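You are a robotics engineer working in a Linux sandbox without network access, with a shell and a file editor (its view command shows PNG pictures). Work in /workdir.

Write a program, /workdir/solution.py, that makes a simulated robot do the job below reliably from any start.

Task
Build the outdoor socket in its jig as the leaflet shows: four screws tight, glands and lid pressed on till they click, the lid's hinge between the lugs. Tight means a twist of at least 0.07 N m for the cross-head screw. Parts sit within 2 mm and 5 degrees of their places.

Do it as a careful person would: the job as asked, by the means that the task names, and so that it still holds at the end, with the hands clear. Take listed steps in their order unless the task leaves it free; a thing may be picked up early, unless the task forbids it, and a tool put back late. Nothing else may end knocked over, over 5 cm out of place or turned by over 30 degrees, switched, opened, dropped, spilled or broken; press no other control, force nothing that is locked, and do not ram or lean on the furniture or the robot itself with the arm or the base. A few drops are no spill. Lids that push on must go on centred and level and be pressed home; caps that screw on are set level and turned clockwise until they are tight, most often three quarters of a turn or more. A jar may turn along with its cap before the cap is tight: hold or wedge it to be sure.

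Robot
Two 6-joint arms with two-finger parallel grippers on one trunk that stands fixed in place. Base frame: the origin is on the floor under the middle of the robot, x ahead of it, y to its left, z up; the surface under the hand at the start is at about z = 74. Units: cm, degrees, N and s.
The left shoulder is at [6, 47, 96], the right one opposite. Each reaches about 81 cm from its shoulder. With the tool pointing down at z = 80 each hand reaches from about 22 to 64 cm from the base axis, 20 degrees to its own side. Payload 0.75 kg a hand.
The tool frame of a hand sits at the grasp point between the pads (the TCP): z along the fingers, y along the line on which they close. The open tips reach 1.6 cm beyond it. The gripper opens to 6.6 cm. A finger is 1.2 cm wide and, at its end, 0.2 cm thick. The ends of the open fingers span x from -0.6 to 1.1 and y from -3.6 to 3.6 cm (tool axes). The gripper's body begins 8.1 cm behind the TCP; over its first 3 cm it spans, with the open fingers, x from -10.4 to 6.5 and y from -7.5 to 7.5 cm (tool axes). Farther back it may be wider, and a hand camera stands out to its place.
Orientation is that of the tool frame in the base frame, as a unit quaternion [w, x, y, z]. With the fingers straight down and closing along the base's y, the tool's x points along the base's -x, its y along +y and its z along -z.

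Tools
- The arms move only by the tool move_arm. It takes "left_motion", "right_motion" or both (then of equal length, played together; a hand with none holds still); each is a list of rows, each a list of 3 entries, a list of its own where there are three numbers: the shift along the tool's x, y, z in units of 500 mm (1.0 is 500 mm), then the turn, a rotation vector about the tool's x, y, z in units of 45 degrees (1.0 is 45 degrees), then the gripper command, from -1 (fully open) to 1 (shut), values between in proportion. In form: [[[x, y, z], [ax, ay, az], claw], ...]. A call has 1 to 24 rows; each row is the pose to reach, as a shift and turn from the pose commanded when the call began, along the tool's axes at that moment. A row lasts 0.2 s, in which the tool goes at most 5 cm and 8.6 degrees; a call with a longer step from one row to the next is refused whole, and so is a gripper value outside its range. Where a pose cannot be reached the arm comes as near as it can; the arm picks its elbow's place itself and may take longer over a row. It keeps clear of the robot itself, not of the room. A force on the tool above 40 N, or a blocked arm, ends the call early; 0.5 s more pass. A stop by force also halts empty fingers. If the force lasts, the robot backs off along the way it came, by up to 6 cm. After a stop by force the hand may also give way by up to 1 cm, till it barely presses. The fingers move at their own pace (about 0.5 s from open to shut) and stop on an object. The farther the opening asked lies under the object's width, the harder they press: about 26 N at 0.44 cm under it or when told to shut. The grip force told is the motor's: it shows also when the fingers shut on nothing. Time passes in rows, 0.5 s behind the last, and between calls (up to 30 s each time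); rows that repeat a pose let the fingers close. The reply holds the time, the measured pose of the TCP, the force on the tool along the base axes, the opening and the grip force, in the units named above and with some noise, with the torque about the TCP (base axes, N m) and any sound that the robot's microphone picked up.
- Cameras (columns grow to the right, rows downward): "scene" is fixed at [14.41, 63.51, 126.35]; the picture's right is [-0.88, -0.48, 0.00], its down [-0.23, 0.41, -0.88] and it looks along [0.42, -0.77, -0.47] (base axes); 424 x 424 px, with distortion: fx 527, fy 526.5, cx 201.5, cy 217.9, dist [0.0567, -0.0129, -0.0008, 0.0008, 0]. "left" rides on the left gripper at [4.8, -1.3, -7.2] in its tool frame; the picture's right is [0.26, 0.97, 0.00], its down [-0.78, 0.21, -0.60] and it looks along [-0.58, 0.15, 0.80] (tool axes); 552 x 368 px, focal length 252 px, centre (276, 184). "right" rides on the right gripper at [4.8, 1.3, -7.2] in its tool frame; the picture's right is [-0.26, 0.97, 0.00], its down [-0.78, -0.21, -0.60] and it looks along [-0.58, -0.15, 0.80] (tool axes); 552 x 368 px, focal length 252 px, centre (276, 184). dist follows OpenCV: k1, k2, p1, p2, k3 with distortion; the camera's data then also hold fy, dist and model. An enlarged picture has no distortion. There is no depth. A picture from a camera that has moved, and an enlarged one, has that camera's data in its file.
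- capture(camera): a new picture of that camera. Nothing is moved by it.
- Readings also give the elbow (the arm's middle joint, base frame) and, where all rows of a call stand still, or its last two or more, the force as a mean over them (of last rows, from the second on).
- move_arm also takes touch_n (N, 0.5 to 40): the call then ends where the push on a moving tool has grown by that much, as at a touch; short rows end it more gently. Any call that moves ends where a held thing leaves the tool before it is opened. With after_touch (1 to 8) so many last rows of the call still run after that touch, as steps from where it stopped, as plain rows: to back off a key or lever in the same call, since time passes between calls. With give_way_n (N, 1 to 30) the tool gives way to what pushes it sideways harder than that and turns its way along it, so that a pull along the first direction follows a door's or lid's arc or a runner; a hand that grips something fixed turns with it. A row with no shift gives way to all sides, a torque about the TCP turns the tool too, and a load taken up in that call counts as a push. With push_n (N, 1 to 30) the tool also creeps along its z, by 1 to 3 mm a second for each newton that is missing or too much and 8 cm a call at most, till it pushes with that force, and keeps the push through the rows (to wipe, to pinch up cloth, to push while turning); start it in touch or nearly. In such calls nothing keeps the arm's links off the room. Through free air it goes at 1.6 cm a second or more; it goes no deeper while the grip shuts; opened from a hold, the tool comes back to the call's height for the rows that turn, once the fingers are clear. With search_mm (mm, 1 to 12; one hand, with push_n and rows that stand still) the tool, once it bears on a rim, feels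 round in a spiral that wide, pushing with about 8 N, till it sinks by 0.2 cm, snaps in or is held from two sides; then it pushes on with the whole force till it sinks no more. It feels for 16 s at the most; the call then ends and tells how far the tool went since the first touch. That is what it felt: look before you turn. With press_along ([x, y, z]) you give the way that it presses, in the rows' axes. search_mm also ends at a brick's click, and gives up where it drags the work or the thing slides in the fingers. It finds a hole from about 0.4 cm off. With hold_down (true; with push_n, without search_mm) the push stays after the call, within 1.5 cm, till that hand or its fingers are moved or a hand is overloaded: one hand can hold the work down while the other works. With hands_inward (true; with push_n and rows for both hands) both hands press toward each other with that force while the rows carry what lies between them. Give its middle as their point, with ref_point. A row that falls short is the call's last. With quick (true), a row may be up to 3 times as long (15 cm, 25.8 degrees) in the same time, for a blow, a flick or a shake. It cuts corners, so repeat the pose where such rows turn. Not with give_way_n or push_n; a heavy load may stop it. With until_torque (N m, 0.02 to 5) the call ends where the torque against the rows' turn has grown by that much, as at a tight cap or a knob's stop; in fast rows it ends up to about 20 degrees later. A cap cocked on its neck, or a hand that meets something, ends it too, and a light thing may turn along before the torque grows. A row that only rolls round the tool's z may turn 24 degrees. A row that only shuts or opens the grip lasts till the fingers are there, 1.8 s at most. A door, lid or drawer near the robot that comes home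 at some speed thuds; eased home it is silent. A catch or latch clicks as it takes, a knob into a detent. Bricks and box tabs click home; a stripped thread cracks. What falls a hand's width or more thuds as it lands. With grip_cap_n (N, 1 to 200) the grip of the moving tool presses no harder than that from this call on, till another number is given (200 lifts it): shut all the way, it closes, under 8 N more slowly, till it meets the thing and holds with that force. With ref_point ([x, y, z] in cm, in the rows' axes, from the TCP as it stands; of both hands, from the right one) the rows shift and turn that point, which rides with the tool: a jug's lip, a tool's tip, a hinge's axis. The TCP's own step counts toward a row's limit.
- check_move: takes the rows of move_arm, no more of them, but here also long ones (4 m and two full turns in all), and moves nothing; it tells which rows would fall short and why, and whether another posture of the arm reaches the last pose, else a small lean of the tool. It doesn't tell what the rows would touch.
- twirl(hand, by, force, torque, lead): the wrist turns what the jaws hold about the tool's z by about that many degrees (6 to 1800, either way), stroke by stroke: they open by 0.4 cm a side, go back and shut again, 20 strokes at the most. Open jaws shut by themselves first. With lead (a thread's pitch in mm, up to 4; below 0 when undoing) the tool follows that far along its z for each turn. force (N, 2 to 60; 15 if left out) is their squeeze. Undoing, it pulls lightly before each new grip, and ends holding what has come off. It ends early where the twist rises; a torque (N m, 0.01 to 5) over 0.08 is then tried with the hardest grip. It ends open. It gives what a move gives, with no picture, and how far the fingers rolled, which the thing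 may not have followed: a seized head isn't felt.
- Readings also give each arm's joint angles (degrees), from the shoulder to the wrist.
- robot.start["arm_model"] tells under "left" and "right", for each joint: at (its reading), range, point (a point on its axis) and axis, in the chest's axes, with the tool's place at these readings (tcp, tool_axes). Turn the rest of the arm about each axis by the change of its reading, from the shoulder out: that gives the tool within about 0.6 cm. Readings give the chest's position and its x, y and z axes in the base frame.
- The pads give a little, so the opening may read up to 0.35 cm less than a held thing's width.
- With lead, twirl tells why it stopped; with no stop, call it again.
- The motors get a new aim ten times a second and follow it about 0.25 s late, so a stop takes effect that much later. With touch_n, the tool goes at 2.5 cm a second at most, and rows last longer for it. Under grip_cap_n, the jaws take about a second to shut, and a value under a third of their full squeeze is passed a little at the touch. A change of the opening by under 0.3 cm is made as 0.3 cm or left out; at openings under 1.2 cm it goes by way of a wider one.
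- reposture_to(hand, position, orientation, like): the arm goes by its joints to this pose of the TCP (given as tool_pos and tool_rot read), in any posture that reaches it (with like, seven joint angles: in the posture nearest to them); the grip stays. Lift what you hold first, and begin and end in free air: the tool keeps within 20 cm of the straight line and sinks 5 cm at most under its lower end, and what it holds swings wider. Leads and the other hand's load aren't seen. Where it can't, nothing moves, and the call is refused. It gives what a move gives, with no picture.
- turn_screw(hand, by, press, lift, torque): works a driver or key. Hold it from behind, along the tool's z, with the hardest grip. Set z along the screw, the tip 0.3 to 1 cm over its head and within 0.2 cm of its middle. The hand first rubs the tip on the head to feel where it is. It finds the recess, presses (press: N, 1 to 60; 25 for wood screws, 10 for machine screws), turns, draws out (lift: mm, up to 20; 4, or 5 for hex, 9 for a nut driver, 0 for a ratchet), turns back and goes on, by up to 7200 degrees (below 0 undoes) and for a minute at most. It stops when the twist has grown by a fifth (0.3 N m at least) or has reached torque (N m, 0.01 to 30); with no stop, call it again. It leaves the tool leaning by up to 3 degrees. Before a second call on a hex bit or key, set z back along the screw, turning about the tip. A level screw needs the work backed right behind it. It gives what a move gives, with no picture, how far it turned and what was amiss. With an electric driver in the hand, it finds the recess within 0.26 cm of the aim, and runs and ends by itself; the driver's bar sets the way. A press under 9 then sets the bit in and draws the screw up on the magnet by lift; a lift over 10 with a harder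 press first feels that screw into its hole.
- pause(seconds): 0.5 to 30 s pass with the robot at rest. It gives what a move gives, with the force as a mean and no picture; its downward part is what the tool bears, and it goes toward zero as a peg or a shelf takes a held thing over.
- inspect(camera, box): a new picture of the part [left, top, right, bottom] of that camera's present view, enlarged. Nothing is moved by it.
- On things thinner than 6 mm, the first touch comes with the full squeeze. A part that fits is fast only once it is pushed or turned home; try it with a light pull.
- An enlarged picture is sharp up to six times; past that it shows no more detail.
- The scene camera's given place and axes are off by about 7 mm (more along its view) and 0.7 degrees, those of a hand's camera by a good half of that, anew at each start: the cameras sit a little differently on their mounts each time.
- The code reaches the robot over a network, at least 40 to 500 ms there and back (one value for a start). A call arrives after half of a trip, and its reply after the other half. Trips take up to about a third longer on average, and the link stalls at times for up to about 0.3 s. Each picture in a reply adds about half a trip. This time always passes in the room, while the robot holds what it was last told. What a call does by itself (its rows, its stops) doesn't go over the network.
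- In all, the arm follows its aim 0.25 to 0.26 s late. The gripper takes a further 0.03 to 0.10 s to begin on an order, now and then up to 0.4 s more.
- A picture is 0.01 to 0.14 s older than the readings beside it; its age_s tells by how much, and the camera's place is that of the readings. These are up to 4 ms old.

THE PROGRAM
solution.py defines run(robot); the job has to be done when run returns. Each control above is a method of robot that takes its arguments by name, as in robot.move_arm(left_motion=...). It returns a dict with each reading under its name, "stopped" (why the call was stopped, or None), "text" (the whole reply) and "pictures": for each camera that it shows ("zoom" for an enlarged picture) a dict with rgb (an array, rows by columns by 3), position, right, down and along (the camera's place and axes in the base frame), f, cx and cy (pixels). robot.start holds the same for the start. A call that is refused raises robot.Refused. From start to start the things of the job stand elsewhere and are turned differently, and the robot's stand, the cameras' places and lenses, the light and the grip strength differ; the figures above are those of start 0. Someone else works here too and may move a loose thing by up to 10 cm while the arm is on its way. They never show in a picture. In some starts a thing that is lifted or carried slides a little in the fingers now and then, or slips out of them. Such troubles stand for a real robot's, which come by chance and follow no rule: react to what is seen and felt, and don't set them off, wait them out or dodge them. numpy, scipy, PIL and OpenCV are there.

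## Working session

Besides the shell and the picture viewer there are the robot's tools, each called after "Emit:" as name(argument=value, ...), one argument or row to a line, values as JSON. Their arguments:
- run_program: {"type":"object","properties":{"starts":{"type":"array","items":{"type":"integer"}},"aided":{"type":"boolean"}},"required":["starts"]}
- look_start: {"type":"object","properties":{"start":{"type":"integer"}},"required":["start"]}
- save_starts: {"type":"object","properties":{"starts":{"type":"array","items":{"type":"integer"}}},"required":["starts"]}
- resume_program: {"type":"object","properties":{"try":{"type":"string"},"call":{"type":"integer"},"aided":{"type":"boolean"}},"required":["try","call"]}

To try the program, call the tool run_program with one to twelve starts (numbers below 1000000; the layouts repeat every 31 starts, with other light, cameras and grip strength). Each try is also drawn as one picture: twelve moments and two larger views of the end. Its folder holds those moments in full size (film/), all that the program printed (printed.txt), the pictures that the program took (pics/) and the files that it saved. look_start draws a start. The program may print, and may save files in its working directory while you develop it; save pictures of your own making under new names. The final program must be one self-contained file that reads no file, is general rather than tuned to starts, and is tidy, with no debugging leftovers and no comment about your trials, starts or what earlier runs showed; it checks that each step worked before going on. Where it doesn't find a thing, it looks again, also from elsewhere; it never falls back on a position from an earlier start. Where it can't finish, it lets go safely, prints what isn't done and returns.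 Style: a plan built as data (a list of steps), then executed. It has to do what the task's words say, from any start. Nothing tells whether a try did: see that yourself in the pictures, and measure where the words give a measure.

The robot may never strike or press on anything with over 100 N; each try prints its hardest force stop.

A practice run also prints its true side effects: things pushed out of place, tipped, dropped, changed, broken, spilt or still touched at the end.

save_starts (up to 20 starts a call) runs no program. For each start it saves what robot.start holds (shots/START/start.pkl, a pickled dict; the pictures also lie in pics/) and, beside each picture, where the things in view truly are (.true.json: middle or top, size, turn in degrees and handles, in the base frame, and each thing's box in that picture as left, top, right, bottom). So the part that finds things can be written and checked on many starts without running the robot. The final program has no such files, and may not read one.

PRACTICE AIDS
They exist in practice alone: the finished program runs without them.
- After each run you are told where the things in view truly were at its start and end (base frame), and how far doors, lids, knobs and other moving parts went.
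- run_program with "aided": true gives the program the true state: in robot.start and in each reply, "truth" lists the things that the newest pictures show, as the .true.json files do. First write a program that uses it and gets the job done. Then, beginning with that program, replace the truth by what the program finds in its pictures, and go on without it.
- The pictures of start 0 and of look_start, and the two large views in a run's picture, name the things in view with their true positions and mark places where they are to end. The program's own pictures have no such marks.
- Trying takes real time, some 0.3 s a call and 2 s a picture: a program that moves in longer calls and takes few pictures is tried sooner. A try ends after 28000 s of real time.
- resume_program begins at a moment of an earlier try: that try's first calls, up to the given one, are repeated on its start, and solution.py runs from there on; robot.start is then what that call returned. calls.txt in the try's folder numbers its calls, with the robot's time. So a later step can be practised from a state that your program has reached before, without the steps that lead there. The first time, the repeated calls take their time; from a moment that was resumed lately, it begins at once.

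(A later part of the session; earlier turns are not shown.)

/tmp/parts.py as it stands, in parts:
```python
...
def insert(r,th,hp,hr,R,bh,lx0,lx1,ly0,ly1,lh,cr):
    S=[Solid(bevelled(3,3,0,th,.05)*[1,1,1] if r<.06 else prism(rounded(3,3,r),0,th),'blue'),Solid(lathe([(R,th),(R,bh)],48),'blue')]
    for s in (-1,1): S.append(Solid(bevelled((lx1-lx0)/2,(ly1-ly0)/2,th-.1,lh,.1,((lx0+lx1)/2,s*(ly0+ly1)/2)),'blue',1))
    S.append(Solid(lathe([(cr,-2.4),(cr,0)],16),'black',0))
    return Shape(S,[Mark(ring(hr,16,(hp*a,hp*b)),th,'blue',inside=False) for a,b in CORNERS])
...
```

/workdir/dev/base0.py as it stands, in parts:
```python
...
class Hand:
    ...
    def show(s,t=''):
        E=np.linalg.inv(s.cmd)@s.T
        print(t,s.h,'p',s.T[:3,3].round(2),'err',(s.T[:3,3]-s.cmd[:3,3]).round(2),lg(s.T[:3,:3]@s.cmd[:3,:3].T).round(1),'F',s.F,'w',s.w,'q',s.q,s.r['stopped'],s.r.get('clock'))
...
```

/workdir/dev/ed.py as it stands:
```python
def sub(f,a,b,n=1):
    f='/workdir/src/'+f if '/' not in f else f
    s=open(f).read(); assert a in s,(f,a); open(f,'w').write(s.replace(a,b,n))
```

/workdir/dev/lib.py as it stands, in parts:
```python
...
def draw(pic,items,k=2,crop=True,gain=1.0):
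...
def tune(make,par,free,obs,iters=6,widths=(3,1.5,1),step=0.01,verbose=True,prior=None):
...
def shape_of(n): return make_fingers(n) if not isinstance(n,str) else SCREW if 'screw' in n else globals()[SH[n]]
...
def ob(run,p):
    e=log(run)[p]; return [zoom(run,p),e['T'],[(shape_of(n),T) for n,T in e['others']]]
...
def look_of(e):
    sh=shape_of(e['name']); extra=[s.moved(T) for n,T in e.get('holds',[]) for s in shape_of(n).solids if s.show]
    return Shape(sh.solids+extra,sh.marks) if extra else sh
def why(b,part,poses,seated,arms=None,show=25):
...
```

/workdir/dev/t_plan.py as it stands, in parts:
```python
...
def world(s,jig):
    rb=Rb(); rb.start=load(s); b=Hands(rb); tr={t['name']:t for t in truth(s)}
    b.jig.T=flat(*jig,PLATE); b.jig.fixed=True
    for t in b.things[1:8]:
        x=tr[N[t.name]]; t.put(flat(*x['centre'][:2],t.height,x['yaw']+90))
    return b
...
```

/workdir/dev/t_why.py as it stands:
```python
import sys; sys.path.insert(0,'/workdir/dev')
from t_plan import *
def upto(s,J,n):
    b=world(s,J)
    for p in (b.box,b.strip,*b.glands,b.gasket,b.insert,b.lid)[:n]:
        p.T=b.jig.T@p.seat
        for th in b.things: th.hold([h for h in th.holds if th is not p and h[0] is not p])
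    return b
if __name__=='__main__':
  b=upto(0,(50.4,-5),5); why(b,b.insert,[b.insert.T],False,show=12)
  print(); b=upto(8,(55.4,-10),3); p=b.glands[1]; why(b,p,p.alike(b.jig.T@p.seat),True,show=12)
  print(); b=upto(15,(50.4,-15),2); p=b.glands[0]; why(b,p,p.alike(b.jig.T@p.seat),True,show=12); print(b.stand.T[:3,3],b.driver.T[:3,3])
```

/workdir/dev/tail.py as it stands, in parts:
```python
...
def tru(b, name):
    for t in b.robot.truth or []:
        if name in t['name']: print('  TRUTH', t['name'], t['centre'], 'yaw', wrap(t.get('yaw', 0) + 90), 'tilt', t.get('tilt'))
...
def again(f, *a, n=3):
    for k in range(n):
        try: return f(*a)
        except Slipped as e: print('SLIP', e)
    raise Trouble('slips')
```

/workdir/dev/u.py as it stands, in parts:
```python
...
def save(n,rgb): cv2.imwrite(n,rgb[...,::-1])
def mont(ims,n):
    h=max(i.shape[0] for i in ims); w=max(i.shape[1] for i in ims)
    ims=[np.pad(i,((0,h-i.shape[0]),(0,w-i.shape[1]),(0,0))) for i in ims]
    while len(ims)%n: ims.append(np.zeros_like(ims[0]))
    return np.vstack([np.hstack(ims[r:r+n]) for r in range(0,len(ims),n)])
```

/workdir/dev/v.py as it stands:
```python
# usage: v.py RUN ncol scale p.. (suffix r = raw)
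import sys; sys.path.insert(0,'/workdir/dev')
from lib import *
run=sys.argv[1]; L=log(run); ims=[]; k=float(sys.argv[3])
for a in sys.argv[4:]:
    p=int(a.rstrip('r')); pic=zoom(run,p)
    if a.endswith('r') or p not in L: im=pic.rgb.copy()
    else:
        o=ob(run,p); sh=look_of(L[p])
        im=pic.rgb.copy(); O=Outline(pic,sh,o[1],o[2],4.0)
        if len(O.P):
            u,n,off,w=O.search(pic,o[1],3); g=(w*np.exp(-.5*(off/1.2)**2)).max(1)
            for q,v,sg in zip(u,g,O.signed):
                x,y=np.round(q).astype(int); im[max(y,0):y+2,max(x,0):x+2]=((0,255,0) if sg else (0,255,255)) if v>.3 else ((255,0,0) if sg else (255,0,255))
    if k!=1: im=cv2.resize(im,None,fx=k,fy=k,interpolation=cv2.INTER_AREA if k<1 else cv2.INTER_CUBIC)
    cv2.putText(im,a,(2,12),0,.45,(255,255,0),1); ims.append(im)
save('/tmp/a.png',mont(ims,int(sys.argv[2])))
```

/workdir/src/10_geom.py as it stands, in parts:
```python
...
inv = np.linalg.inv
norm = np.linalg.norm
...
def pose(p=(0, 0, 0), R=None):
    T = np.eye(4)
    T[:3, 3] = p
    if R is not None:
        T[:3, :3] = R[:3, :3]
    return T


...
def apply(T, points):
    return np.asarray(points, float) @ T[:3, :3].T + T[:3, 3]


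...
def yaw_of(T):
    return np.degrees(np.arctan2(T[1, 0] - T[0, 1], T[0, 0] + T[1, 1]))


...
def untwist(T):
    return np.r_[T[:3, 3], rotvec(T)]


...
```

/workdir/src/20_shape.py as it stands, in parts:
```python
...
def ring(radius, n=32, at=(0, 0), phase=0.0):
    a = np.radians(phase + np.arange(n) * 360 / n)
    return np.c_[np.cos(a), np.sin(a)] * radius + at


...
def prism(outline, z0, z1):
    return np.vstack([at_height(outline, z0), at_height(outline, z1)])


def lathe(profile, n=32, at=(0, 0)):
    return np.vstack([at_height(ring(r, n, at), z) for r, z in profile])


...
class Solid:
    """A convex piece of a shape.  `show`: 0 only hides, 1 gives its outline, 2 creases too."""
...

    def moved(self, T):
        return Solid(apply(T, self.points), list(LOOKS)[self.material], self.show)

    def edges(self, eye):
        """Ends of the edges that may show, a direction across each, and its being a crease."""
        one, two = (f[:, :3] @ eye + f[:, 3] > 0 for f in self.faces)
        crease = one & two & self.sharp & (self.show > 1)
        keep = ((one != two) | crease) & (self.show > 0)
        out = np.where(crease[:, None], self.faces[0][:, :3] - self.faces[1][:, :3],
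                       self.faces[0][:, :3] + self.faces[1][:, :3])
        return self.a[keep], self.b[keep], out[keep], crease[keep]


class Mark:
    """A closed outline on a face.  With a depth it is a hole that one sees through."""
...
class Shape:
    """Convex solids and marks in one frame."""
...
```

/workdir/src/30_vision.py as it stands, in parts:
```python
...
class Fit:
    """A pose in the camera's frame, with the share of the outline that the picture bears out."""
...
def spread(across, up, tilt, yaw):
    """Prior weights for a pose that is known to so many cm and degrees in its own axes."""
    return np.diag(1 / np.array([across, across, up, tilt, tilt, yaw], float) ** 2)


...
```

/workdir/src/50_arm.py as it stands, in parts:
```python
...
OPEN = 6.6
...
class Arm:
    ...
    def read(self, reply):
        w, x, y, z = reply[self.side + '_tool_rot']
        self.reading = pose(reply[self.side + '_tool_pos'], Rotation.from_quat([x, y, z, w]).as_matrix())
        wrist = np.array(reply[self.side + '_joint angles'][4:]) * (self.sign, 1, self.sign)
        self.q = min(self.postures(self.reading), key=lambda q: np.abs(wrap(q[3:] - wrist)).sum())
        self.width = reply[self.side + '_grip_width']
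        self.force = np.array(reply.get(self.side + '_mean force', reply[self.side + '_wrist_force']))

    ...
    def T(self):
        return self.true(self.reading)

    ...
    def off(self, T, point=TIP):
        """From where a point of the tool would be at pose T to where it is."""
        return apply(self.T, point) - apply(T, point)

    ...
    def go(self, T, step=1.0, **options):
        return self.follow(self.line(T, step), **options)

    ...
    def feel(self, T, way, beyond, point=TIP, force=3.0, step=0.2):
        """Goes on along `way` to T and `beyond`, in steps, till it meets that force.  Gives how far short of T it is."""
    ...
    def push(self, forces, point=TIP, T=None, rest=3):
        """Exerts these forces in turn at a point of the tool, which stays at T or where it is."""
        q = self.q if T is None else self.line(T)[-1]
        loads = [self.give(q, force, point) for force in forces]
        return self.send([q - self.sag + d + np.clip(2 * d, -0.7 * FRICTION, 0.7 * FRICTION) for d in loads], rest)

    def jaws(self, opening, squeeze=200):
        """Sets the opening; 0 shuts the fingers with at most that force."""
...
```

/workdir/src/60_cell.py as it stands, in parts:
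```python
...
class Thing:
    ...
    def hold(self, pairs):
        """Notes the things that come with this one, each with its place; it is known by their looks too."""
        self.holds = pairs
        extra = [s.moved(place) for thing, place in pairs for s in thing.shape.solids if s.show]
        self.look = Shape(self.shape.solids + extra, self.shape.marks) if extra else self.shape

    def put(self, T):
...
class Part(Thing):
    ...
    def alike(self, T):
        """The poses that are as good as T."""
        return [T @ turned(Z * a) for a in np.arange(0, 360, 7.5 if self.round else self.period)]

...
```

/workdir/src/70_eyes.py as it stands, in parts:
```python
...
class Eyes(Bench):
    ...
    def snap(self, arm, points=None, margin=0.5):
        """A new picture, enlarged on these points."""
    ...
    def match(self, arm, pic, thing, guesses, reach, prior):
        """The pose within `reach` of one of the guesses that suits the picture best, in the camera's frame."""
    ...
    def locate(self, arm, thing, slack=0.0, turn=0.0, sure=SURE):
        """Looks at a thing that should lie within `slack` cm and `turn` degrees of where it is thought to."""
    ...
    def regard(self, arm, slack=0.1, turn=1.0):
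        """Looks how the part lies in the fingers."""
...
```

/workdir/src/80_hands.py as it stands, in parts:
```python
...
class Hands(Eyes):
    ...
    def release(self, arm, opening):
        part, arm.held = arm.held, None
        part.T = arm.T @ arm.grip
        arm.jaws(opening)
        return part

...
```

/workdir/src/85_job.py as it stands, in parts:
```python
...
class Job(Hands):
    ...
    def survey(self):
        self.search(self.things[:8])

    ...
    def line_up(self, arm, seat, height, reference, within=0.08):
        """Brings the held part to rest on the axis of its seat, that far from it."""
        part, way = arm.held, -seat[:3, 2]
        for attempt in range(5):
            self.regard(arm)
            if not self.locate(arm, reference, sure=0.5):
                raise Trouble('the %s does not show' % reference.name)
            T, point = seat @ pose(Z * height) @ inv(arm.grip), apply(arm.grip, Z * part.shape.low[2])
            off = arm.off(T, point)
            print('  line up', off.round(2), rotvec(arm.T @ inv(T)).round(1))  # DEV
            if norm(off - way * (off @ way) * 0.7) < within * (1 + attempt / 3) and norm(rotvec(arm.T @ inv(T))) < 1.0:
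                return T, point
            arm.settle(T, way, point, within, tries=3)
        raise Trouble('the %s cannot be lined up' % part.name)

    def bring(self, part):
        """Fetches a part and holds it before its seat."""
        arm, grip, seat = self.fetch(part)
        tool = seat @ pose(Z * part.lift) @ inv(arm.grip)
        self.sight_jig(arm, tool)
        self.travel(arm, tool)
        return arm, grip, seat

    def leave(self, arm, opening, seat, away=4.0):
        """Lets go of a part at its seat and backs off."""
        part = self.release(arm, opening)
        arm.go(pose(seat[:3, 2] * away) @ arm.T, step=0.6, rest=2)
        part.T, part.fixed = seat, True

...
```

```bash
cd /workdir; export OMP_NUM_THREADS=1 OPENBLAS_NUM_THREADS=1; cat > /tmp/t.py <<'E'
import sys; sys.path.insert(0,'/workdir/dev')
from t_why import *
J={s:(50.4,-5) for s in range(31)}; J.update({3:(55.4,-10),8:(55.4,-10),9:(50.4,-15),15:(50.4,-15),30:(50.4,-15),11:(50.4,-10),25:(55.4,-5),28:(55.4,-5)})
for s,n in ((2,5),(3,5),(7,5),(16,5),(23,5),(9,6),(19,6),(25,6),(10,1),(27,1),(29,1),(30,1)):
    b=upto(s,J[s],n); p=(b.box,b.strip,*b.glands,b.gasket,b.insert,b.lid)[n]
    print(s,p.name,p.T[:2,3],round(yaw_of(p.T)),'dist',[round(norm(a.shoulder[:2]-p.T[:2,3]),1) for a in b.arms],'dir',[round(np.degrees(np.arctan2(*(p.T[:2,3]-a.shoulder[:2])[::-1]))) for a in b.arms],'driver',b.driver.T[:2,3])
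    why(b,p,p.alike(p.T),False,show=2)
b=upto(8,J[8],3); p=b.glands[1]; print(b.insert.T[:3,3]); why(b,p,p.alike(b.jig.T@p.seat),True,show=4)
for s in range(31):
    b=world(s,J[s]); print(s,J[s],*['%s(%.0f,%.0f|%.0f)'%(p.name[:3],*p.T[:2,3],min(norm(a.shoulder[:2]-p.T[:2,3]) for a in b.arms)) for p in (b.box,b.strip,b.gasket,b.insert,b.lid,b.stand,b.driver)])
E
python3 /tmp/t.py
```

```text
2 insert [62.4  6.9] 54 dist [np.float64(69.2), np.float64(78.0)] dir [-35, 44] driver [ 61.3 -18. ]
3 insert [65.  -4.6] -12 dist [np.float64(78.4), np.float64(72.7)] dir [-41, 36] driver [ 64.8 -31.2]
-1.09 r 52 F [ 0.7   0.37 -0.62] [ 0.47 -0.88  0.  ] jig [  38.  -17.   45.  -39.   13. -136.] 6
-1.12 r 44 F [ 0.61  0.33 -0.72] [ 0.47 -0.88  0.  ] jig [  38.  -15.   36.  -16.   26. -159.] 3
7 insert [58.7 -6.4] 148 dist [np.float64(75.0), np.float64(66.5)] dir [-45, 38] driver [ 59.7 -25.3]
-0.73 r 36 F [ 0.57 -0.12 -0.81] [-0.21 -0.98  0.  ] jig [  47.  -12.   26.  -35.   60. -107.] 3
-1.47 r 44 n [ 0.68 -0.14 -0.72] [0.21 0.98 0.  ] gasket [ 49. -14.  33. -47.  56.  83.] 3
16 insert [ 59.6 -10. ] 125 dist [np.float64(78.2), np.float64(65.1)] dir [-47, 35] driver [ 58.7 -22.6]
-2.6 r 29 n [ 0.04  0.48 -0.87] [-1.    0.09  0.  ] electric driver [ 27. -13.  25.  27.  65. -67.] 3
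-4.71 r 52 F [ 0.07  0.79 -0.62] [ 1.   -0.09  0.  ] electric driver [ 21. -17.  45.  62.  54.  80.] 4
23 insert [63.2  0.2] 4 dist [np.float64(73.9), np.float64(74.2)] dir [-39, 40] driver [ 58.7 -20. ]
-0.18 l 52 F [ 0.64 -0.46 -0.62] [-0.59 -0.81  0.  ] jig [-40. -14.  40.  15.  13. 163.] 4
-0.18 l 52 F [ 0.71 -0.35 -0.62] [-0.44 -0.9   0.  ] jig [-43. -13.  37.  42.  20. 129.] 4
9 lid [59.2 -4.6] 144 dist [np.float64(74.1), np.float64(68.0)] dir [-44, 39] driver [ 57.5 -32.9]
19 lid [61.8  6.3] 63 dist [np.float64(69.1), np.float64(77.2)] dir [-36, 44] driver [ 60.  -21.7]
25 lid [63.4  8.3] -112 dist [np.float64(69.2), np.float64(79.7)] dir [-34, 44] driver [ 62.5 -26. ]
10 terminal strip [61.4  1.9] 12 dist [np.float64(71.5), np.float64(73.9)] dir [-39, 41] driver [ 61.1 -21.1]
27 terminal strip [ 62.8 -10.8] 126 dist [np.float64(81.0), np.float64(67.4)] dir [-46, 33] driver [ 58.8 -20.9]
-1.3 r 29 n [ 0.39  0.28 -0.87] [-0.59  0.81  0.  ] tool block [ 32. -16.  38.   3.  40.  -6.] 3
-1.3 r 29 n [ 0.39  0.28 -0.87] [-0.59  0.81  0.  ] tool block [ 32. -16.  38.   3.  40.  -6.] 3
29 terminal strip [60.9 -3.9] 87 dist [np.float64(74.9), np.float64(69.8)] dir [-43, 38] driver [ 59.7 -25.7]
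30 terminal strip [61.5  0.8] -103 dist [np.float64(72.2), np.float64(73.3)] dir [-40, 41] driver [ 60.6 -30.7]
[49.4  7.4 76.9]
0.05 l 37 F [ 0.23 -0.8  -0.56] [0.92 0.   0.38] insert [-39. -12.  37. -66.  31. 110.] 8
0.01 l 44 F [ 0.35 -0.72 -0.6 ] [0.87 0.   0.5 ] jig [-42. -15.  42. -56.  21. 106.] 11
0.01 l 44 F [ 0.27 -0.72 -0.64] [0.92 0.   0.38] jig [-41. -13.  34. -47.  30.  92.] 9
-0.0 l 51 F [ 0.55 -0.63 -0.55] [0.71 0.   0.71] jig [-47. -18.  50. -52.   2. 111.] 107
0 (50.4, -5) box(32,-10|45) ter(47,7|57) gas(39,15|46) ins(61,-7|68) lid(54,14|59) sta(42,-28|41) ele(60,-20|61)
1 (50.4, -5) box(37,34|34) ter(36,19|41) gas(44,23|45) ins(41,10|51) lid(58,23|57) sta(40,-22|42) ele(60,-21|60)
2 (50.4, -5) box(44,10|53) ter(39,-15|46) gas(43,25|43) ins(62,7|69) lid(62,18|63) sta(46,-29|44) ele(61,-18|62)
3 (55.4, -10) box(38,-7|51) ter(46,-16|51) gas(64,27|62) ins(65,-5|73) lid(58,13|62) sta(50,-32|46) ele(65,-31|61)
4 (50.4, -5) box(52,11|59) ter(61,15|64) gas(45,28|43) ins(27,1|50) lid(56,24|55) sta(49,-29|46) ele(60,-19|60)
5 (50.4, -5) box(52,9|60) ter(65,6|72) gas(43,23|44) ins(50,37|45) lid(57,23|56) sta(44,-28|42) ele(60,-24|58)
6 (50.4, -5) box(51,11|58) ter(39,8|51) gas(35,23|38) ins(63,8|69) lid(62,21|61) sta(39,-21|42) ele(65,-25|63)
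7 (50.4, -5) box(47,11|54) ter(32,16|41) gas(38,24|40) ins(59,-6|67) lid(48,25|48) sta(38,-20|42) ele(60,-25|58)
8 (55.4, -10) box(32,14|42) ter(39,-10|49) gas(50,28|48) ins(49,7|59) lid(61,19|62) sta(41,-28|40) ele(64,-22|63)
9 (50.4, -15) box(42,7|54) ter(46,26|46) gas(56,13|60) ins(35,-15|43) lid(59,-5|68) sta(40,-34|36) ele(58,-33|53)
10 (50.4, -5) box(34,-6|50) ter(61,2|71) gas(44,33|40) ins(52,8|60) lid(60,26|58) sta(49,-25|49) ele(61,-21|61)
11 (50.4, -10) box(49,5|60) ter(38,19|43) gas(47,24|47) ins(39,-23|41) lid(60,15|62) sta(52,-28|50) ele(62,-28|59)
12 (50.4, -5) box(38,-6|52) ter(57,5|66) gas(36,22|39) ins(39,9|50) lid(49,26|48) sta(48,-24|48) ele(60,-22|60)
13 (50.4, -5) box(50,9|58) ter(34,30|33) gas(40,19|44) ins(39,7|52) lid(62,16|65) sta(45,-23|45) ele(61,-19|62)
14 (50.4, -5) box(38,3|54) ter(59,6|67) gas(47,27|45) ins(40,17|45) lid(57,17|59) sta(38,-21|41) ele(62,-20|62)
15 (50.4, -15) box(34,3|53) ter(57,0|69) gas(44,13|51) ins(64,25|62) lid(55,16|58) sta(38,-32|35) ele(58,-29|55)
16 (50.4, -5) box(31,4|50) ter(50,17|53) gas(38,30|36) ins(60,-10|65) lid(56,10|62) sta(40,-22|42) ele(59,-23|58)
17 (50.4, -5) box(37,7|51) ter(36,-5|51) gas(38,21|41) ins(26,17|36) lid(53,20|54) sta(40,-27|39) ele(63,-25|61)
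18 (50.4, -5) box(41,9|52) ter(38,-4|54) gas(44,33|41) ins(36,-11|47) lid(47,22|48) sta(44,-29|42) ele(60,-21|60)
19 (50.4, -5) box(40,9|51) ter(50,11|57) gas(44,32|41) ins(34,-6|50) lid(62,6|69) sta(42,-23|43) ele(60,-22|60)
20 (50.4, -5) box(45,11|53) ter(52,-14|56) gas(43,26|42) ins(56,7|64) lid(55,17|58) sta(36,-19|41) ele(61,-24|60)
21 (50.4, -5) box(32,-1|52) ter(33,14|43) gas(46,27|45) ins(49,8|58) lid(50,17|53) sta(35,-23|38) ele(58,-20|59)
22 (50.4, -5) box(34,4|51) ter(56,9|63) gas(54,28|52) ins(31,20|37) lid(47,10|55) sta(47,-27|45) ele(60,-20|61)
23 (50.4, -5) box(38,-3|54) ter(58,21|58) gas(48,24|48) ins(63,0|74) lid(64,11|68) sta(43,-26|42) ele(59,-20|59)
24 (50.4, -5) box(47,12|54) ter(36,23|38) gas(50,31|47) ins(39,2|56) lid(56,15|60) sta(44,-29|42) ele(58,-21|58)
25 (55.4, -5) box(52,9|60) ter(60,32|56) gas(44,21|46) ins(42,-4|56) lid(63,8|69) sta(46,-22|47) ele(62,-26|60)
26 (50.4, -5) box(39,7|52) ter(49,6|60) gas(38,29|37) ins(42,-10|52) lid(55,21|55) sta(40,-27|40) ele(60,-24|59)
27 (50.4, -5) box(34,14|43) ter(63,-11|67) gas(60,31|56) ins(39,-3|55) lid(47,18|50) sta(42,-24|43) ele(59,-21|59)
28 (55.4, -5) box(37,15|45) ter(50,20|51) gas(52,31|48) ins(62,8|69) lid(66,21|66) sta(53,-24|52) ele(66,-23|65)
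29 (50.4, -5) box(42,19|46) ter(61,-4|70) gas(54,32|50) ins(36,4|52) lid(62,17|63) sta(41,-24|42) ele(60,-26|58)
30 (50.4, -15) box(30,-3|50) ter(62,1|72) gas(41,5|55) ins(36,-13|46) lid(54,10|61) sta(39,-31|36) ele(61,-31|57)
```

```bash
cd /workdir; export OMP_NUM_THREADS=1 OPENBLAS_NUM_THREADS=1
python3 - <<'E'
import sys; sys.path.insert(0,'dev'); from ed import sub
sub('20_shape.py','''    def edges(self, eye):
        """Ends of the edges, the direction away''','''    def moved(self, T):
        mark, R = copy.copy(self), T[:3, :3].T
        mark.a, mark.b, mark.up, mark.out = apply(T, self.a), apply(T, self.b), self.up @ R, self.out @ R
        return mark

    def edges(self, eye):
        """Ends of the edges, the direction away''')
sub('60_cell.py',"""        extra = [s.moved(place) for thing, place in pairs for s in thing.shape.solids if s.show]
        self.look = Shape(self.shape.solids + extra, self.shape.marks) if extra else self.shape
""","""        self.look = Shape(self.shape.solids + [s.moved(place) for t, place in pairs for s in t.shape.solids],
                          self.shape.marks + [m.moved(place) for t, place in pairs for m in t.shape.marks])
""")
sub('/workdir/dev/lib.py',"""extra=[s.moved(T) for n,T in e.get('holds',[]) for s in shape_of(n).solids if s.show]
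    return Shape(sh.solids+extra,sh.marks) if extra else sh""","""H=e.get('holds',[])
    return Shape(sh.solids+[s.moved(T) for n,T in H for s in shape_of(n).solids],sh.marks+[s.moved(T) for n,T in H for s in shape_of(n).marks])""")
s=open('src/85_job.py').read()
i=s.index('    def leave(')
s=s[:i]+'''    def leave(self, arm, grip, seat, away=4.0):
        """Lets go of a part at its seat and backs off."""
        part = self.release(arm, grip.loose)
        part.T, part.fixed = seat, True
        arm.go(pose(seat[:3, 2] * away) @ arm.T, step=0.6, rest=2)
        arm.jaws(OPEN)

    def misfit(self, arm, part, reference):
        """How far a part is seen to lie from its seat: shift and turn in its own axes.  None if it does not show."""
        if not self.locate(arm, reference, sure=0.45):
            return None
        pic = self.snap(arm, apply(part.T, part.shape.points), 1.0)
        fit = self.match(arm, pic, part, [part.T], 0.6, spread(0.3, 0.3, 4, 4))
        return untwist(inv(part.T) @ arm.T @ arm.camera @ fit.T) if fit.score > 0.45 else None

    def press_home(self, arm, way, point, forces):
        """Pushes ever harder till there is a click."""
        T = arm.T
        for force in forces:
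            arm.push([way * force * k for k in (0.7, 0.85, 1)], point, T)
            print('   press', force, arm.off(T, point).round(2), arm.force.round(1))  # DEV
            if 'click' in arm.heard:
                break
        arm.push([way * force * k for k in (0.6, 0.3, 0)], point, arm.T)
        return 'click' in arm.heard

    def seat_box(self):
        arm, grip, seat = self.bring(self.box)
        _, point = self.line_up(arm, seat, 5.9, self.jig, 0.1)
        arm.feel(seat @ inv(arm.grip), -Z, 0.4, point, force=5, step=0.4)
        self.leave(arm, grip, seat)
        print(self.misfit(arm, self.box, self.jig))
        self.jig.hold([(self.box, inv(self.jig.T) @ seat)])

    def seat_strip(self):
        arm, grip, seat = self.bring(self.strip)
        self.line_up(arm, seat, 4.0, self.jig, 0.15)
        self.line_up(arm, seat, grip.drop, self.jig, 0.045)
        self.leave(arm, grip, seat, 5.0)
        print(self.misfit(arm, self.strip, self.box))

    def seat_gland(self, gland):
        arm, grip, seat = self.bring(gland)
        _, point = self.line_up(arm, seat, 1.2, self.jig, 0.06)
        way, arm.heard = -seat[:3, 2], ''
        arm.feel(seat @ inv(arm.grip), way, 0.3, point, force=5)
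        print(self.press_home(arm, way, point, (10, 16, 22, 28, 34)))
        self.leave(arm, grip, seat, 2.5)
        print(self.misfit(arm, gland, self.jig))

    def seat_flat(self, part, height):
        arm, grip, seat = self.bring(part)
        _, point = self.line_up(arm, seat, height, self.jig, 0.08)
        arm.feel(seat @ inv(arm.grip), -Z, 0.3, point, force=4, step=0.3)
        self.leave(arm, grip, seat)
        print(self.misfit(arm, part, self.jig))
'''
open('src/85_job.py','w').write(s)
sub('85_job.py',"self.locate(arm, reference, sure=0.5):\n                raise","self.locate(arm, reference, sure=0.45):\n                raise")
sub('85_job.py',"        for attempt in range(5):\n            self.regard(arm)","        for attempt in range(6):\n            self.regard(arm)")
E
cat > dev/e4.py <<'E'
def experiment(b):
    b.survey(); mark(b,'survey')
    again(b.seat_box); tru(b,'box'); mark(b,'box')
    again(b.seat_strip); tru(b,'strip'); mark(b,'strip')
    again(b.seat_gland,b.glands[0]); tru(b,'gland'); mark(b,'gland0')
E
python3 dev/mk.py dev/e4.py
```

```text
(no output)
```

Emit:
run_program(
  starts=[18],
  aided=true,
)

```text
start 18: the program ran to its end; ended at 274 s after 173 calls; force stops 0; side effects: none; picture: runs/023_start18/film.png
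truly, at the start (base frame, cm): large socket box middle [41.2, 9.0, 76.5], turned 131.0 degrees; terminal strip middle [38.4, -3.5, 74.7], turned 76.0 degrees; large gasket middle [44.5, 32.6, 75.4], turned -95.0 degrees; large socket insert middle [36.5, -11.1, 76.2], turned 169.0 degrees; large cable gland middle [45.9, -25.0, 75.5], turned 96.0 degrees; large cable gland middle [46.6, -32.2, 75.5], turned 96.0 degrees; cross-head screw middle [41.6, -23.6, 75.2], turned 96.0 degrees; cross-head screw middle [41.9, -27.2, 75.2], turned 96.0 degrees; large socket lid middle [46.6, 22.0, 74.6], turned 105.0 degrees; electric cross screwdriver middle [60.5, -20.8, 89.9], turned -88.0 degrees; way bar (green end pushed in: it drives in; red: o middle [60.0, -20.8, 84.8], slid to 0.5 (shut -0.5, open 0.5); screw stand middle [44.3, -28.9, 74.6], turned -84.0 degrees; cross screwdriver middle [60.8, -29.1, 84.1], turned -88.0 degrees; electric cross screwdriver shaft middle [60.5, -20.8, 79.5], turned to -0.0 degrees (shut 0.0, open 360.0); tool block middle [60.7, -25.0, 77.5], turned -88.0 degrees; gasket rest middle [44.5, 32.6, 74.6], turned -95.0 degrees
truly, at the end (base frame, cm): large socket box middle [50.4, -5.0, 77.9], turned 90.0 degrees; terminal strip middle [50.3, -5.0, 76.4], turned 0.0 degrees; large gasket middle [44.5, 32.6, 75.4], turned -95.0 degrees; large socket insert middle [36.5, -11.1, 76.2], turned 169.0 degrees; large cable gland middle [45.9, -25.0, 75.5], turned 96.0 degrees; large cable gland middle [50.4, -8.3, 77.3], turned 0.0 degrees; cross-head screw middle [41.5, -23.6, 75.2], turned 96.0 degrees; cross-head screw middle [41.9, -27.2, 75.2], turned 96.0 degrees; large socket lid middle [46.6, 22.0, 74.6], turned 105.0 degrees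; way bar (green end pushed in: it drives in; red: o middle [60.1, -20.8, 84.8], slid to 0.5 (shut -0.5, open 0.5); tool block middle [60.7, -25.0, 77.5], turned -88.0 degrees; screw stand middle [44.3, -28.9, 74.6], turned -84.0 degrees; electric cross screwdriver middle [60.6, -20.8, 89.9], turned -88.0 degrees; cross screwdriver middle [60.8, -29.1, 84.1], turned -88.0 degrees; outdoor socket leaflet middle [78.7, 6.7, 87.3], turned -91.0 degrees; spring clip middle [45.4, 43.4, 77.7], turned -90.0 degrees
truly, parts that move: way bar (green end pushed in: it drives in; red: o slides from -5 (shut) to 5 (open) mm: 5 at the start, 5 to 5 on the way, 5 at the end; electric cross screwdriver shaft turns from 0 (shut) to 360 (open) degrees: -0 at the start, -0 to -0 on the way, -0 at the end
each 0.3 d [-0.01 -0.02  0.1 ] [ 0.1 -0.1  0.4]
[139] pick (True, 2.14, array([-0.02, -0.04,  0.13,  0.09,  0.21,  0.22]))
  [143 p51] r sees jig 0.71 n936 reach 2.5 d [-1.02 -0.19 -0.63] [-2.6  0.2  1.9]
  [146 p52] r sees right gland 0.53 n367 reach 0.2 d [ 0.01 -0.01  0.01] [ 0.4 -0.1  0.3]
  [147 p53] r sees jig 0.58 n1084 reach 0.9 d [ 0.02 -0.01 -0.05] [-0.  -0.3 -0.6]
  line up [ 0.09 -0.86  0.  ] [0.1 0.3 0.5]
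[149] settle (array([-0.01, -0.07, -0.05]), array([-0.11, -0.05, -0.11]))
  [150 p54] r sees right gland 0.54 n345 reach 0.2 d [-0.01  0.05 -0.03] [ 1.7 -0.1 -0.5]
  [151 p55] r sees jig 0.56 n1203 reach 0.2 d [ 0.02 -0.03  0.08] [-0.6 -0.   0.2]
  line up [-0.03 -0.   -0.16] [ 2.1 -0.1 -0.8]
[152] settle (array([ 0.01, -0.03, -0.03]), array([ 0.01,  0.07, -0.06]))
  [153 p56] r sees right gland 0.54 n335 reach 0.2 d [-0.    0.01 -0.01] [ 0.7 -0.1 -0.1]
  [154 p57] r sees jig 0.59 n1206 reach 0.3 d [ 0.03 -0.01  0.02] [ 0. -0. -0.]
  line up [-0.02  0.   -0.05] [ 0.7 -0.  -0.1]
   feel left 1.00 short 0.95 [ 0.07 -0.95 -0.01] [ 0.6 -0.4 -0.5]
   feel left 0.80 short 0.75 [-0.02 -0.75 -0.01] [ 0.7 -0.1 -0.2]
   feel left 0.60 short 0.50 [-0.01 -0.5  -0.01] [ 0.2 -0.7 -0.5]
   feel left 0.40 short 0.39 [-0.02 -0.39  0.  ] [ 0.6 -0.6  0. ]
   feel left 0.20 short 0.21 [-0.02 -0.21 -0.02] [ 0.1 -0.5 -0.6]
   feel left -0.00 short 0.17 [ 0.09 -0.17 -0.07] [-0.3 -1.9  0. ]
   feel left -0.20 short 0.18 [ 0.17 -0.18 -0.1 ] [-2.3 -4.9  1.3]
   feel left -0.40 short 0.17 [ 0.2  -0.17 -0.12] [-5.1 -7.1  3.7]
   press 10 [-0.08  0.06  0.02] [ -1.3 -11.5  -1.3]
  [164]  heard: snap
   press 16 [-0.15  0.22  0.07] [  0.6 -16.1  -3.8]
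   press 22 [-0.19  0.69  0.24] [  0.8 -19.4  -4.8]
  [166] STOPPED stopped in row 5 (right hand): the arm was blocked (hand on something outside); the commanded pose is now the measured one
   press 28 [-0.16  0.57  0.28] [  1.8 -20.4  -5.9]
  [167] STOPPED stopped in row 5 (right hand): the arm was blocked (hand on something outside); the commanded pose is now the measured one
   press 34 [-0.17  0.57  0.3 ] [ 0.2  0.2 -0.1]
False
  [172 p58] r sees jig 0.51 n1174 reach 0.3 d [ 0.04  0.   -0.1 ] [ 0.3 -0.1 -0.1]
  [173 p59] r sees right gland 0.85 n169 reach 0.6 d [-0.04 -0.09 -0.06] [-1.4 -0.4 -0.1]
[ 0.06  0.04  0.09  1.31 -0.42  0.4 ]
  TRUTH large cable gland [45.9, -25.0, 75.5] yaw -174.0 tilt 0
  TRUTH large cable gland [50.4, -8.3, 77.3] yaw 90.0 tilt 90
MARK gland0 call 173 clock 273.0
MARK end call 173 clock 273.0
```

```bash
cd /workdir; export OMP_NUM_THREADS=1 OPENBLAS_NUM_THREADS=1; grep -v "feel left" runs/023_start18/printed.txt | sed -n 1,92p | cut -c1-130; python3 dev/v.py 023 2 1 50 51 56 57 58 59
```

```text
  [6 p2] r sees jig 0.68 n861 reach 1.0 d [ 0.05  0.02 -0.06] [0.4 0.1 0.1]
  [7 p3] r sees stand 0.81 n509 reach 1.0 d [-0.05  0.04  0.23] [ 0.6 -2.7  0.3]
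  [8 p4] r sees electric driver 0.85 n379 reach 1.0 d [-0.7   0.1   0.16] [0.3 1.6 0.9]
  [9 p5] r sees box 0.91 n875 reach 1.0 d [-0.03 -0.16  0.05] [-0.2 -0.  10. ]
  [10 p6] r sees insert 0.88 n714 reach 1.0 d [-0.02 -0.09  0.07] [ 0.  -0.1  0.1]
  [11 p7] r sees lid 0.96 n186 reach 1.0 d [ 0.1   0.09 -0.31] [ 1.4 -1.9  4.1]
  [12 p8] r sees terminal strip 0.92 n273 reach 1.0 d [ 0.03 -0.15  0.35] [ 2.5 -7.7 10. ]
  [13 p9] r sees terminal strip 0.22 n161 reach 1.0 d [-2.24 -1.02  3.36] [-1.3  0.4  2.4]
  [17 p11] r sees jig 0.74 n595 reach 3.1 d [-0.74 -0.8  -0.02] [-1.4  1.4  0. ]
  [21 p13] l sees jig 0.87 n243 reach 3.9 d [-0.2   0.48 -0.5 ] [0.7 1.5 1.2]
  [22 p14] l sees gasket 0.99 n382 reach 1.0 d [-0.23 -0.24  0.48] [-1.  -0.2  9.9]
  [23 p15] l sees terminal strip 0.98 n369 reach 1.0 d [-0.99  1.25  2.43] [ 6.7  7.5 11.5]
MARK survey call 23 clock 25.0
[23] plan ('box', 'right', 22, 'F', array([50.62, -4.66]), -180, array([ 0.37,  0.  , -0.93]), True)
  [30 p16] r sees box 0.94 n541 reach 3.3 d [-0.2   0.66 -0.18] [ 1.4 -0.6  0.7]
  [32 p17] r sees box 0.80 n898 reach 0.4 d [-0.05 -0.03 -0.02] [0.2 0.5 0.1]
[33] settle (array([-0.01, -0.02,  0.  ]), array([-0.03,  0.01, -0.03]))
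  [37 p18] r sees box 0.71 n957 reach 0.3 d [ 0.06  0.07 -0.01] [-0.2  0.5  0. ]
[37] pick (True, 5.95, array([ 0.04, -0.01, -0.02, -0.19, -0.49, -0.06]))
  [40 p19] r sees jig 0.93 n559 reach 1.4 d [-0.14  0.16  0.19] [ 0.  -0.5  0.4]
  [43 p20] r sees box 0.73 n968 reach 0.2 d [ 0.01 -0.01  0.01] [-0.1 -0.2  0. ]
  [44 p21] r sees jig 0.95 n205 reach 0.8 d [-0.01  0.04  0.07] [-0.2 -0.   0.3]
  line up [-0.17 -0.27  1.14] [-0.   0.2 -0.4]
[47] settle (array([0.04, 0.15, 0.12]), array([ 0.09, -0.18, -0.27]))
  [48 p22] r sees box 0.72 n969 reach 0.2 d [ 0.    0.01 -0.  ] [ 0.1 -0.1 -0.1]
  [49 p23] r sees jig 0.96 n232 reach 0.2 d [-0.01 -0.01 -0.01] [-0.1 -0.  -0.1]
  line up [0.07 0.17 0.12] [ 0.3 -0.2 -0.2]
[52] settle (array([ 0.01, -0.13, -0.18]), array([-0.14,  0.14,  0.04]))
  [53 p24] r sees box 0.71 n968 reach 0.2 d [ 0.   -0.01  0.  ] [-0.1  0.   0. ]
  [54 p25] r sees jig 0.97 n234 reach 0.2 d [-0.01 -0.01 -0.02] [ 0.1 -0.   0. ]
  line up [ 0.02 -0.14 -0.16] [-0.3  0.2  0. ]
  [74 p26] r sees jig 0.92 n740 reach 0.3 d [-0.01  0.04 -0.03] [0.1 0.1 0.2]
  [75 p27] r sees box 0.70 n806 reach 0.6 d [ 0.02 -0.02 -0.03] [-0.1  0.3 -0.5]
[-0.02  0.02 -0.03  0.06 -0.27 -0.51]
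  TRUTH large socket box [50.4, -5.0, 77.9] yaw 179.0 tilt 0
MARK box call 75 clock 106.5
[75] plan ('terminal strip', 'right', 15, 'F', array([50.62, -4.66]), -180, array([ 0.26,  0.  , -0.97]), True)
  [81 p28] r sees terminal strip 0.99 n220 reach 3.3 d [-0.27 -0.   -0.49] [-0.8  0.3  0.2]
  [83 p29] r sees terminal strip 0.88 n487 reach 0.4 d [ 0.01 -0.01  0.11] [0.6 0.2 0.1]
[84] settle (array([-0.02,  0.03,  0.18]), array([ 0.19, -0.02,  0.03]))
  [88 p30] r sees terminal strip 0.82 n394 reach 0.3 d [-0.07 -0.04 -0.23] [-4.2  1.1  0.7]
[88] pick (True, 1.49, array([ 0.26, -0.06, -0.41, -0.31, -5.05,  0.75]))
  [93 p31] r sees jig 0.82 n663 reach 2.4 d [ 0.16 -0.06  0.35] [ 0.1 -0.5 -0.2]
  [96 p32] r sees terminal strip 0.71 n429 reach 0.2 d [ 0.16 -0.05  0.2 ] [-0.7 -4.9 -0.8]
  [97 p33] r sees jig 0.80 n816 reach 0.2 d [-0.02 -0.02 -0.04] [-0.1  0.   0. ]
  line up [ 0.1  -0.13  2.2 ] [-0.9 -4.4 -0.6]
[99] settle (array([ 0.02, -0.05, -0.08]), array([-0.19,  0.04, -0.03]))
  [100 p34] r sees terminal strip 0.92 n421 reach 0.2 d [ 0.02 -0.02  0.07] [-0.3 -0.3  0. ]
  [101 p35] r sees jig 0.80 n877 reach 0.4 d [ 0.01 -0.05 -0.03] [-0.1 -0.  -0.1]
  line up [ 0.03 -0.03  0.01] [-0.4 -0.2  0.1]
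  [102 p36] r sees terminal strip 0.93 n419 reach 0.2 d [ 0.   -0.    0.01] [-0.1 -0.   0. ]
  [103 p37] r sees jig 0.78 n920 reach 0.1 d [-0.    0.02  0.02] [0. 0. 0.]
  line up [ 0.04 -0.05  2.9 ] [-0.6 -0.2  0.1]
[106] settle (array([-0.08,  0.  , -0.11]), array([ 0.03, -0.23, -0.02]))
  [107 p38] r sees terminal strip 0.74 n418 reach 0.2 d [-0.    0.   -0.01] [-0.1 -0.1 -0.1]
  [108 p39] r sees jig 0.72 n850 reach 0.3 d [-0.01 -0.02 -0.03] [0.  0.  0.2]
  line up [-0.07  0.02 -0.09] [-0.1 -0.4 -0.4]
[111] settle (array([-0.18, -0.04, -0.17]), array([-0.25,  0.11,  0.19]))
  [112 p40] r sees terminal strip 0.83 n419 reach 0.2 d [0. 0. 0.] [ 0.   0.  -0.1]
  [113 p41] r sees jig 0.72 n874 reach 0.1 d [-0.   -0.01  0.02] [-0. -0.  0.]
  line up [-0.18 -0.03 -0.2 ] [-0.2  0.2  0.1]
[116] settle (array([0.14, 0.04, 0.22]), array([ 0.42, -0.31,  0.07]))
  [117 p42] r sees terminal strip 0.72 n419 reach 0.2 d [ 0.    0.01 -0.03] [-0.  -0.3 -0.1]
  [118 p43] r sees jig 0.83 n834 reach 0.1 d [-0.02  0.02  0.03] [-0.  -0.1 -0.1]
  line up [0.17 0.03 0.16] [ 0.5 -0.5  0.1]
[119] settle (array([ 0.01,  0.03, -0.03]), array([ 0.  ,  0.27, -0.1 ]))
  [120 p44] r sees terminal strip 0.74 n419 reach 0.2 d [-0.   -0.    0.02] [0.  0.3 0.1]
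  [121 p45] r sees jig 0.81 n842 reach 0.2 d [ 0.01 -0.02 -0.03] [0.1 0.1 0. ]
  line up [-0.01  0.04  0.02] [-0.   0.4 -0.1]
  [125 p46] r sees box 0.83 n843 reach 0.4 d [-0.04 -0.02 -0.04] [ 0.1  0.3 -0.4]
  [126 p47] r sees terminal strip 0.95 n315 reach 0.6 d [-0.12  0.07 -0.18] [0.2 1.3 0. ]
[ 0.12 -0.07 -0.18 -0.21 -1.34  0.04]
  TRUTH terminal strip [50.3, -5.0, 76.4] yaw 90.0 tilt 0
MARK strip call 126 clock 197.3
[126] plan ('right gland', 'right', 37, 'n', array([50.62, -7.66]), -158, array([ 0.08,  0.8 , -0.6 ]), True)
  [131 p48] r sees right gland 0.93 n83 reach 3.3 d [ 1.09  0.29 -0.48] [ 0.8  2.6 -2.4]
  [133 p49] r sees right gland 0.95 n238 reach 0.8 d [-0.   -0.01  0.03] [ 0.6 -0.1  0. ]
[135] settle (array([ 0.03, -0.02, -0.02]), array([ 0.15, -0.14, -0.11]))
  [139 p50] r sees right gland 0.64 n347 reach 0.3 d [-0.01 -0.02  0.1 ] [ 0.1 -0.1  0.4]
[139] pick (True, 2.14, array([-0.02, -0.04,  0.13,  0.09,  0.21,  0.22]))
  [143 p51] r sees jig 0.71 n936 reach 2.5 d [-1.02 -0.19 -0.63] [-2.6  0.2  1.9]
  [146 p52] r sees right gland 0.53 n367 reach 0.2 d [ 0.01 -0.01  0.01] [ 0.4 -0.1  0.3]
  [147 p53] r sees jig 0.58 n1084 reach 0.9 d [ 0.02 -0.01 -0.05] [-0.  -0.3 -0.6]
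  line up [ 0.09 -0.86  0.  ] [0.1 0.3 0.5]
[149] settle (array([-0.01, -0.07, -0.05]), array([-0.11, -0.05, -0.11]))
  [150 p54] r sees right gland 0.54 n345 reach 0.2 d [-0.01  0.05 -0.03] [ 1.7 -0.1 -0.5]
  [151 p55] r sees jig 0.56 n1203 reach 0.2 d [ 0.02 -0.03  0.08] [-0.6 -0.   0.2]
  line up [-0.03 -0.   -0.16] [ 2.1 -0.1 -0.8]
[152] settle (array([ 0.01, -0.03, -0.03]), array([ 0.01,  0.07, -0.06]))
  [153 p56] r sees right gland 0.54 n335 reach 0.2 d [-0.    0.01 -0.01] [ 0.7 -0.1 -0.1]
  [154 p57] r sees jig 0.59 n1206 reach 0.3 d [ 0.03 -0.01  0.02] [ 0. -0. -0.]
  line up [-0.02  0.   -0.05] [ 0.7 -0.  -0.1]
```

View /tmp/a.png

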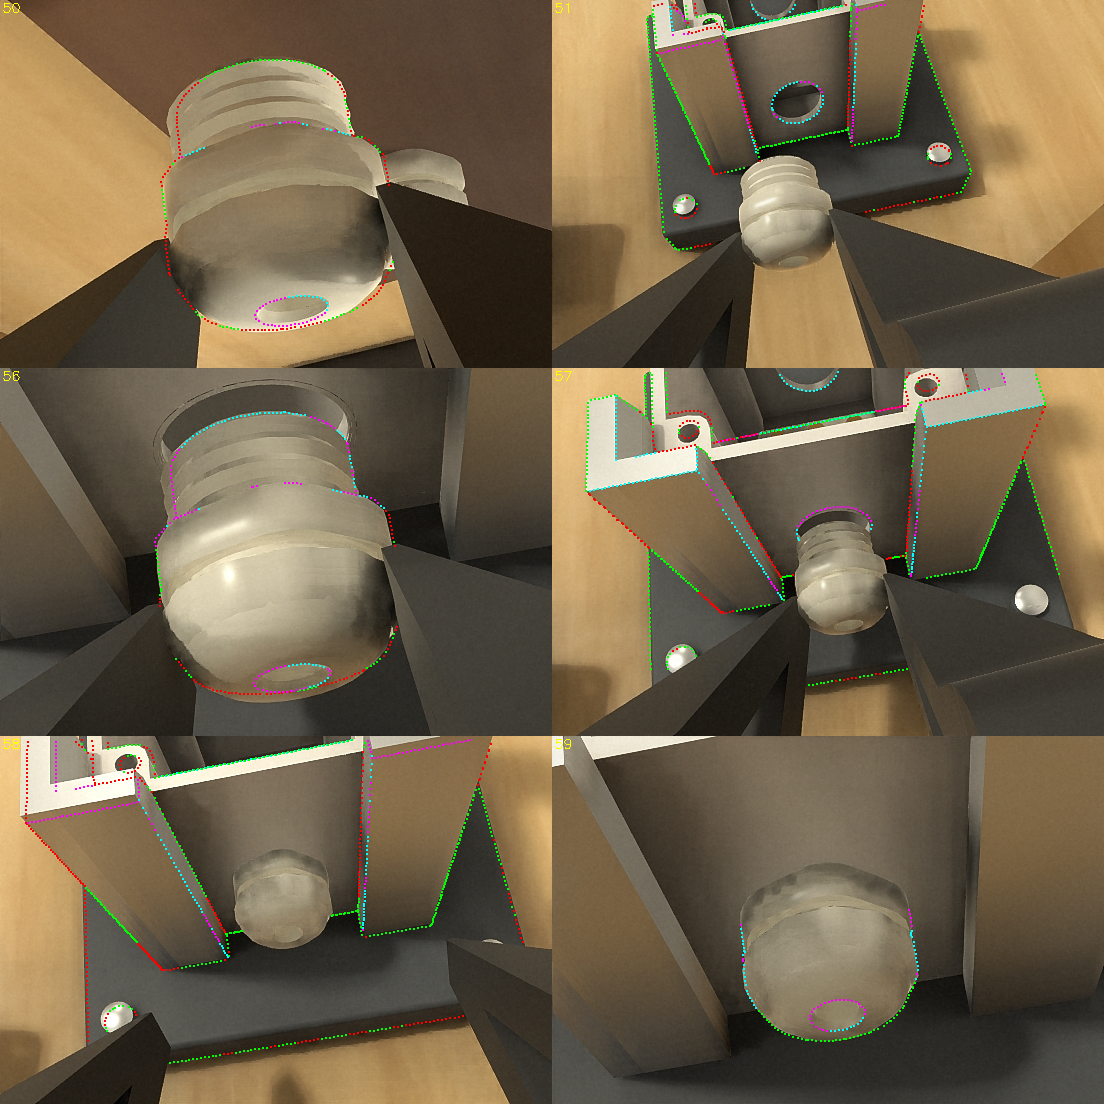

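```bash
cd /workdir; export OMP_NUM_THREADS=1 OPENBLAS_NUM_THREADS=1; cat > /tmp/t.py <<'E'
import sys; sys.path.insert(0,'/workdir/dev')
from lib import *
def mk(rn,zn,r1,z1,r2,z2,rh,zt,rf,hf,rt,lt):
    flange = np.vstack([ring(rf, 6, phase=a) for a in (-9, 9)])
    return Shape([Solid(lathe([(rn, hf), (rn, zn), (r1, z1), (r2,z2), (rh, zt)]), 'white', 1),
                  Solid(prism(flange, 0, hf), 'white', 1), Solid(lathe([(rt, -lt), (rt, 0)], 24), 'white', 1)],
                 [Mark(ring(rh, 20), zt, 'plain')])
obs=[ob('023',p) for p in (48,49,50,52,56,59)]
par=dict(rn=1.155,zn=.86,r1=.97,z1=1.18,r2=.6,z2=1.34,rh=.37,zt=1.38,rf=1.19,hf=.45,rt=.93,lt=.9)
par=tune(mk,par,['zn','r1','z2','rh','zt','rf','rt','lt'],obs,iters=6,widths=(4,2.5,1.5),prior=spread(.3,.3,1,10))
save('/tmp/a.png',mont([draw(o[0],[(mk(**par),o[1])]+o[2],k=1,crop=False) for o in obs],3))
E
python3 /tmp/t.py
```

```text
{'rn': 1.155, 'zn': 0.869, 'r1': 0.949, 'z1': 1.18, 'r2': 0.6, 'z2': 1.364, 'rh': 0.401, 'zt': 1.446, 'rf': 1.205, 'hf': 0.45, 'rt': 0.984, 'lt': 0.929} 
 sd [0.004 0.002 0.002 0.002 0.002 0.002 0.002 0.003] 
 scores [0.78 0.9  0.75 0.68 0.57 0.8 ]
```

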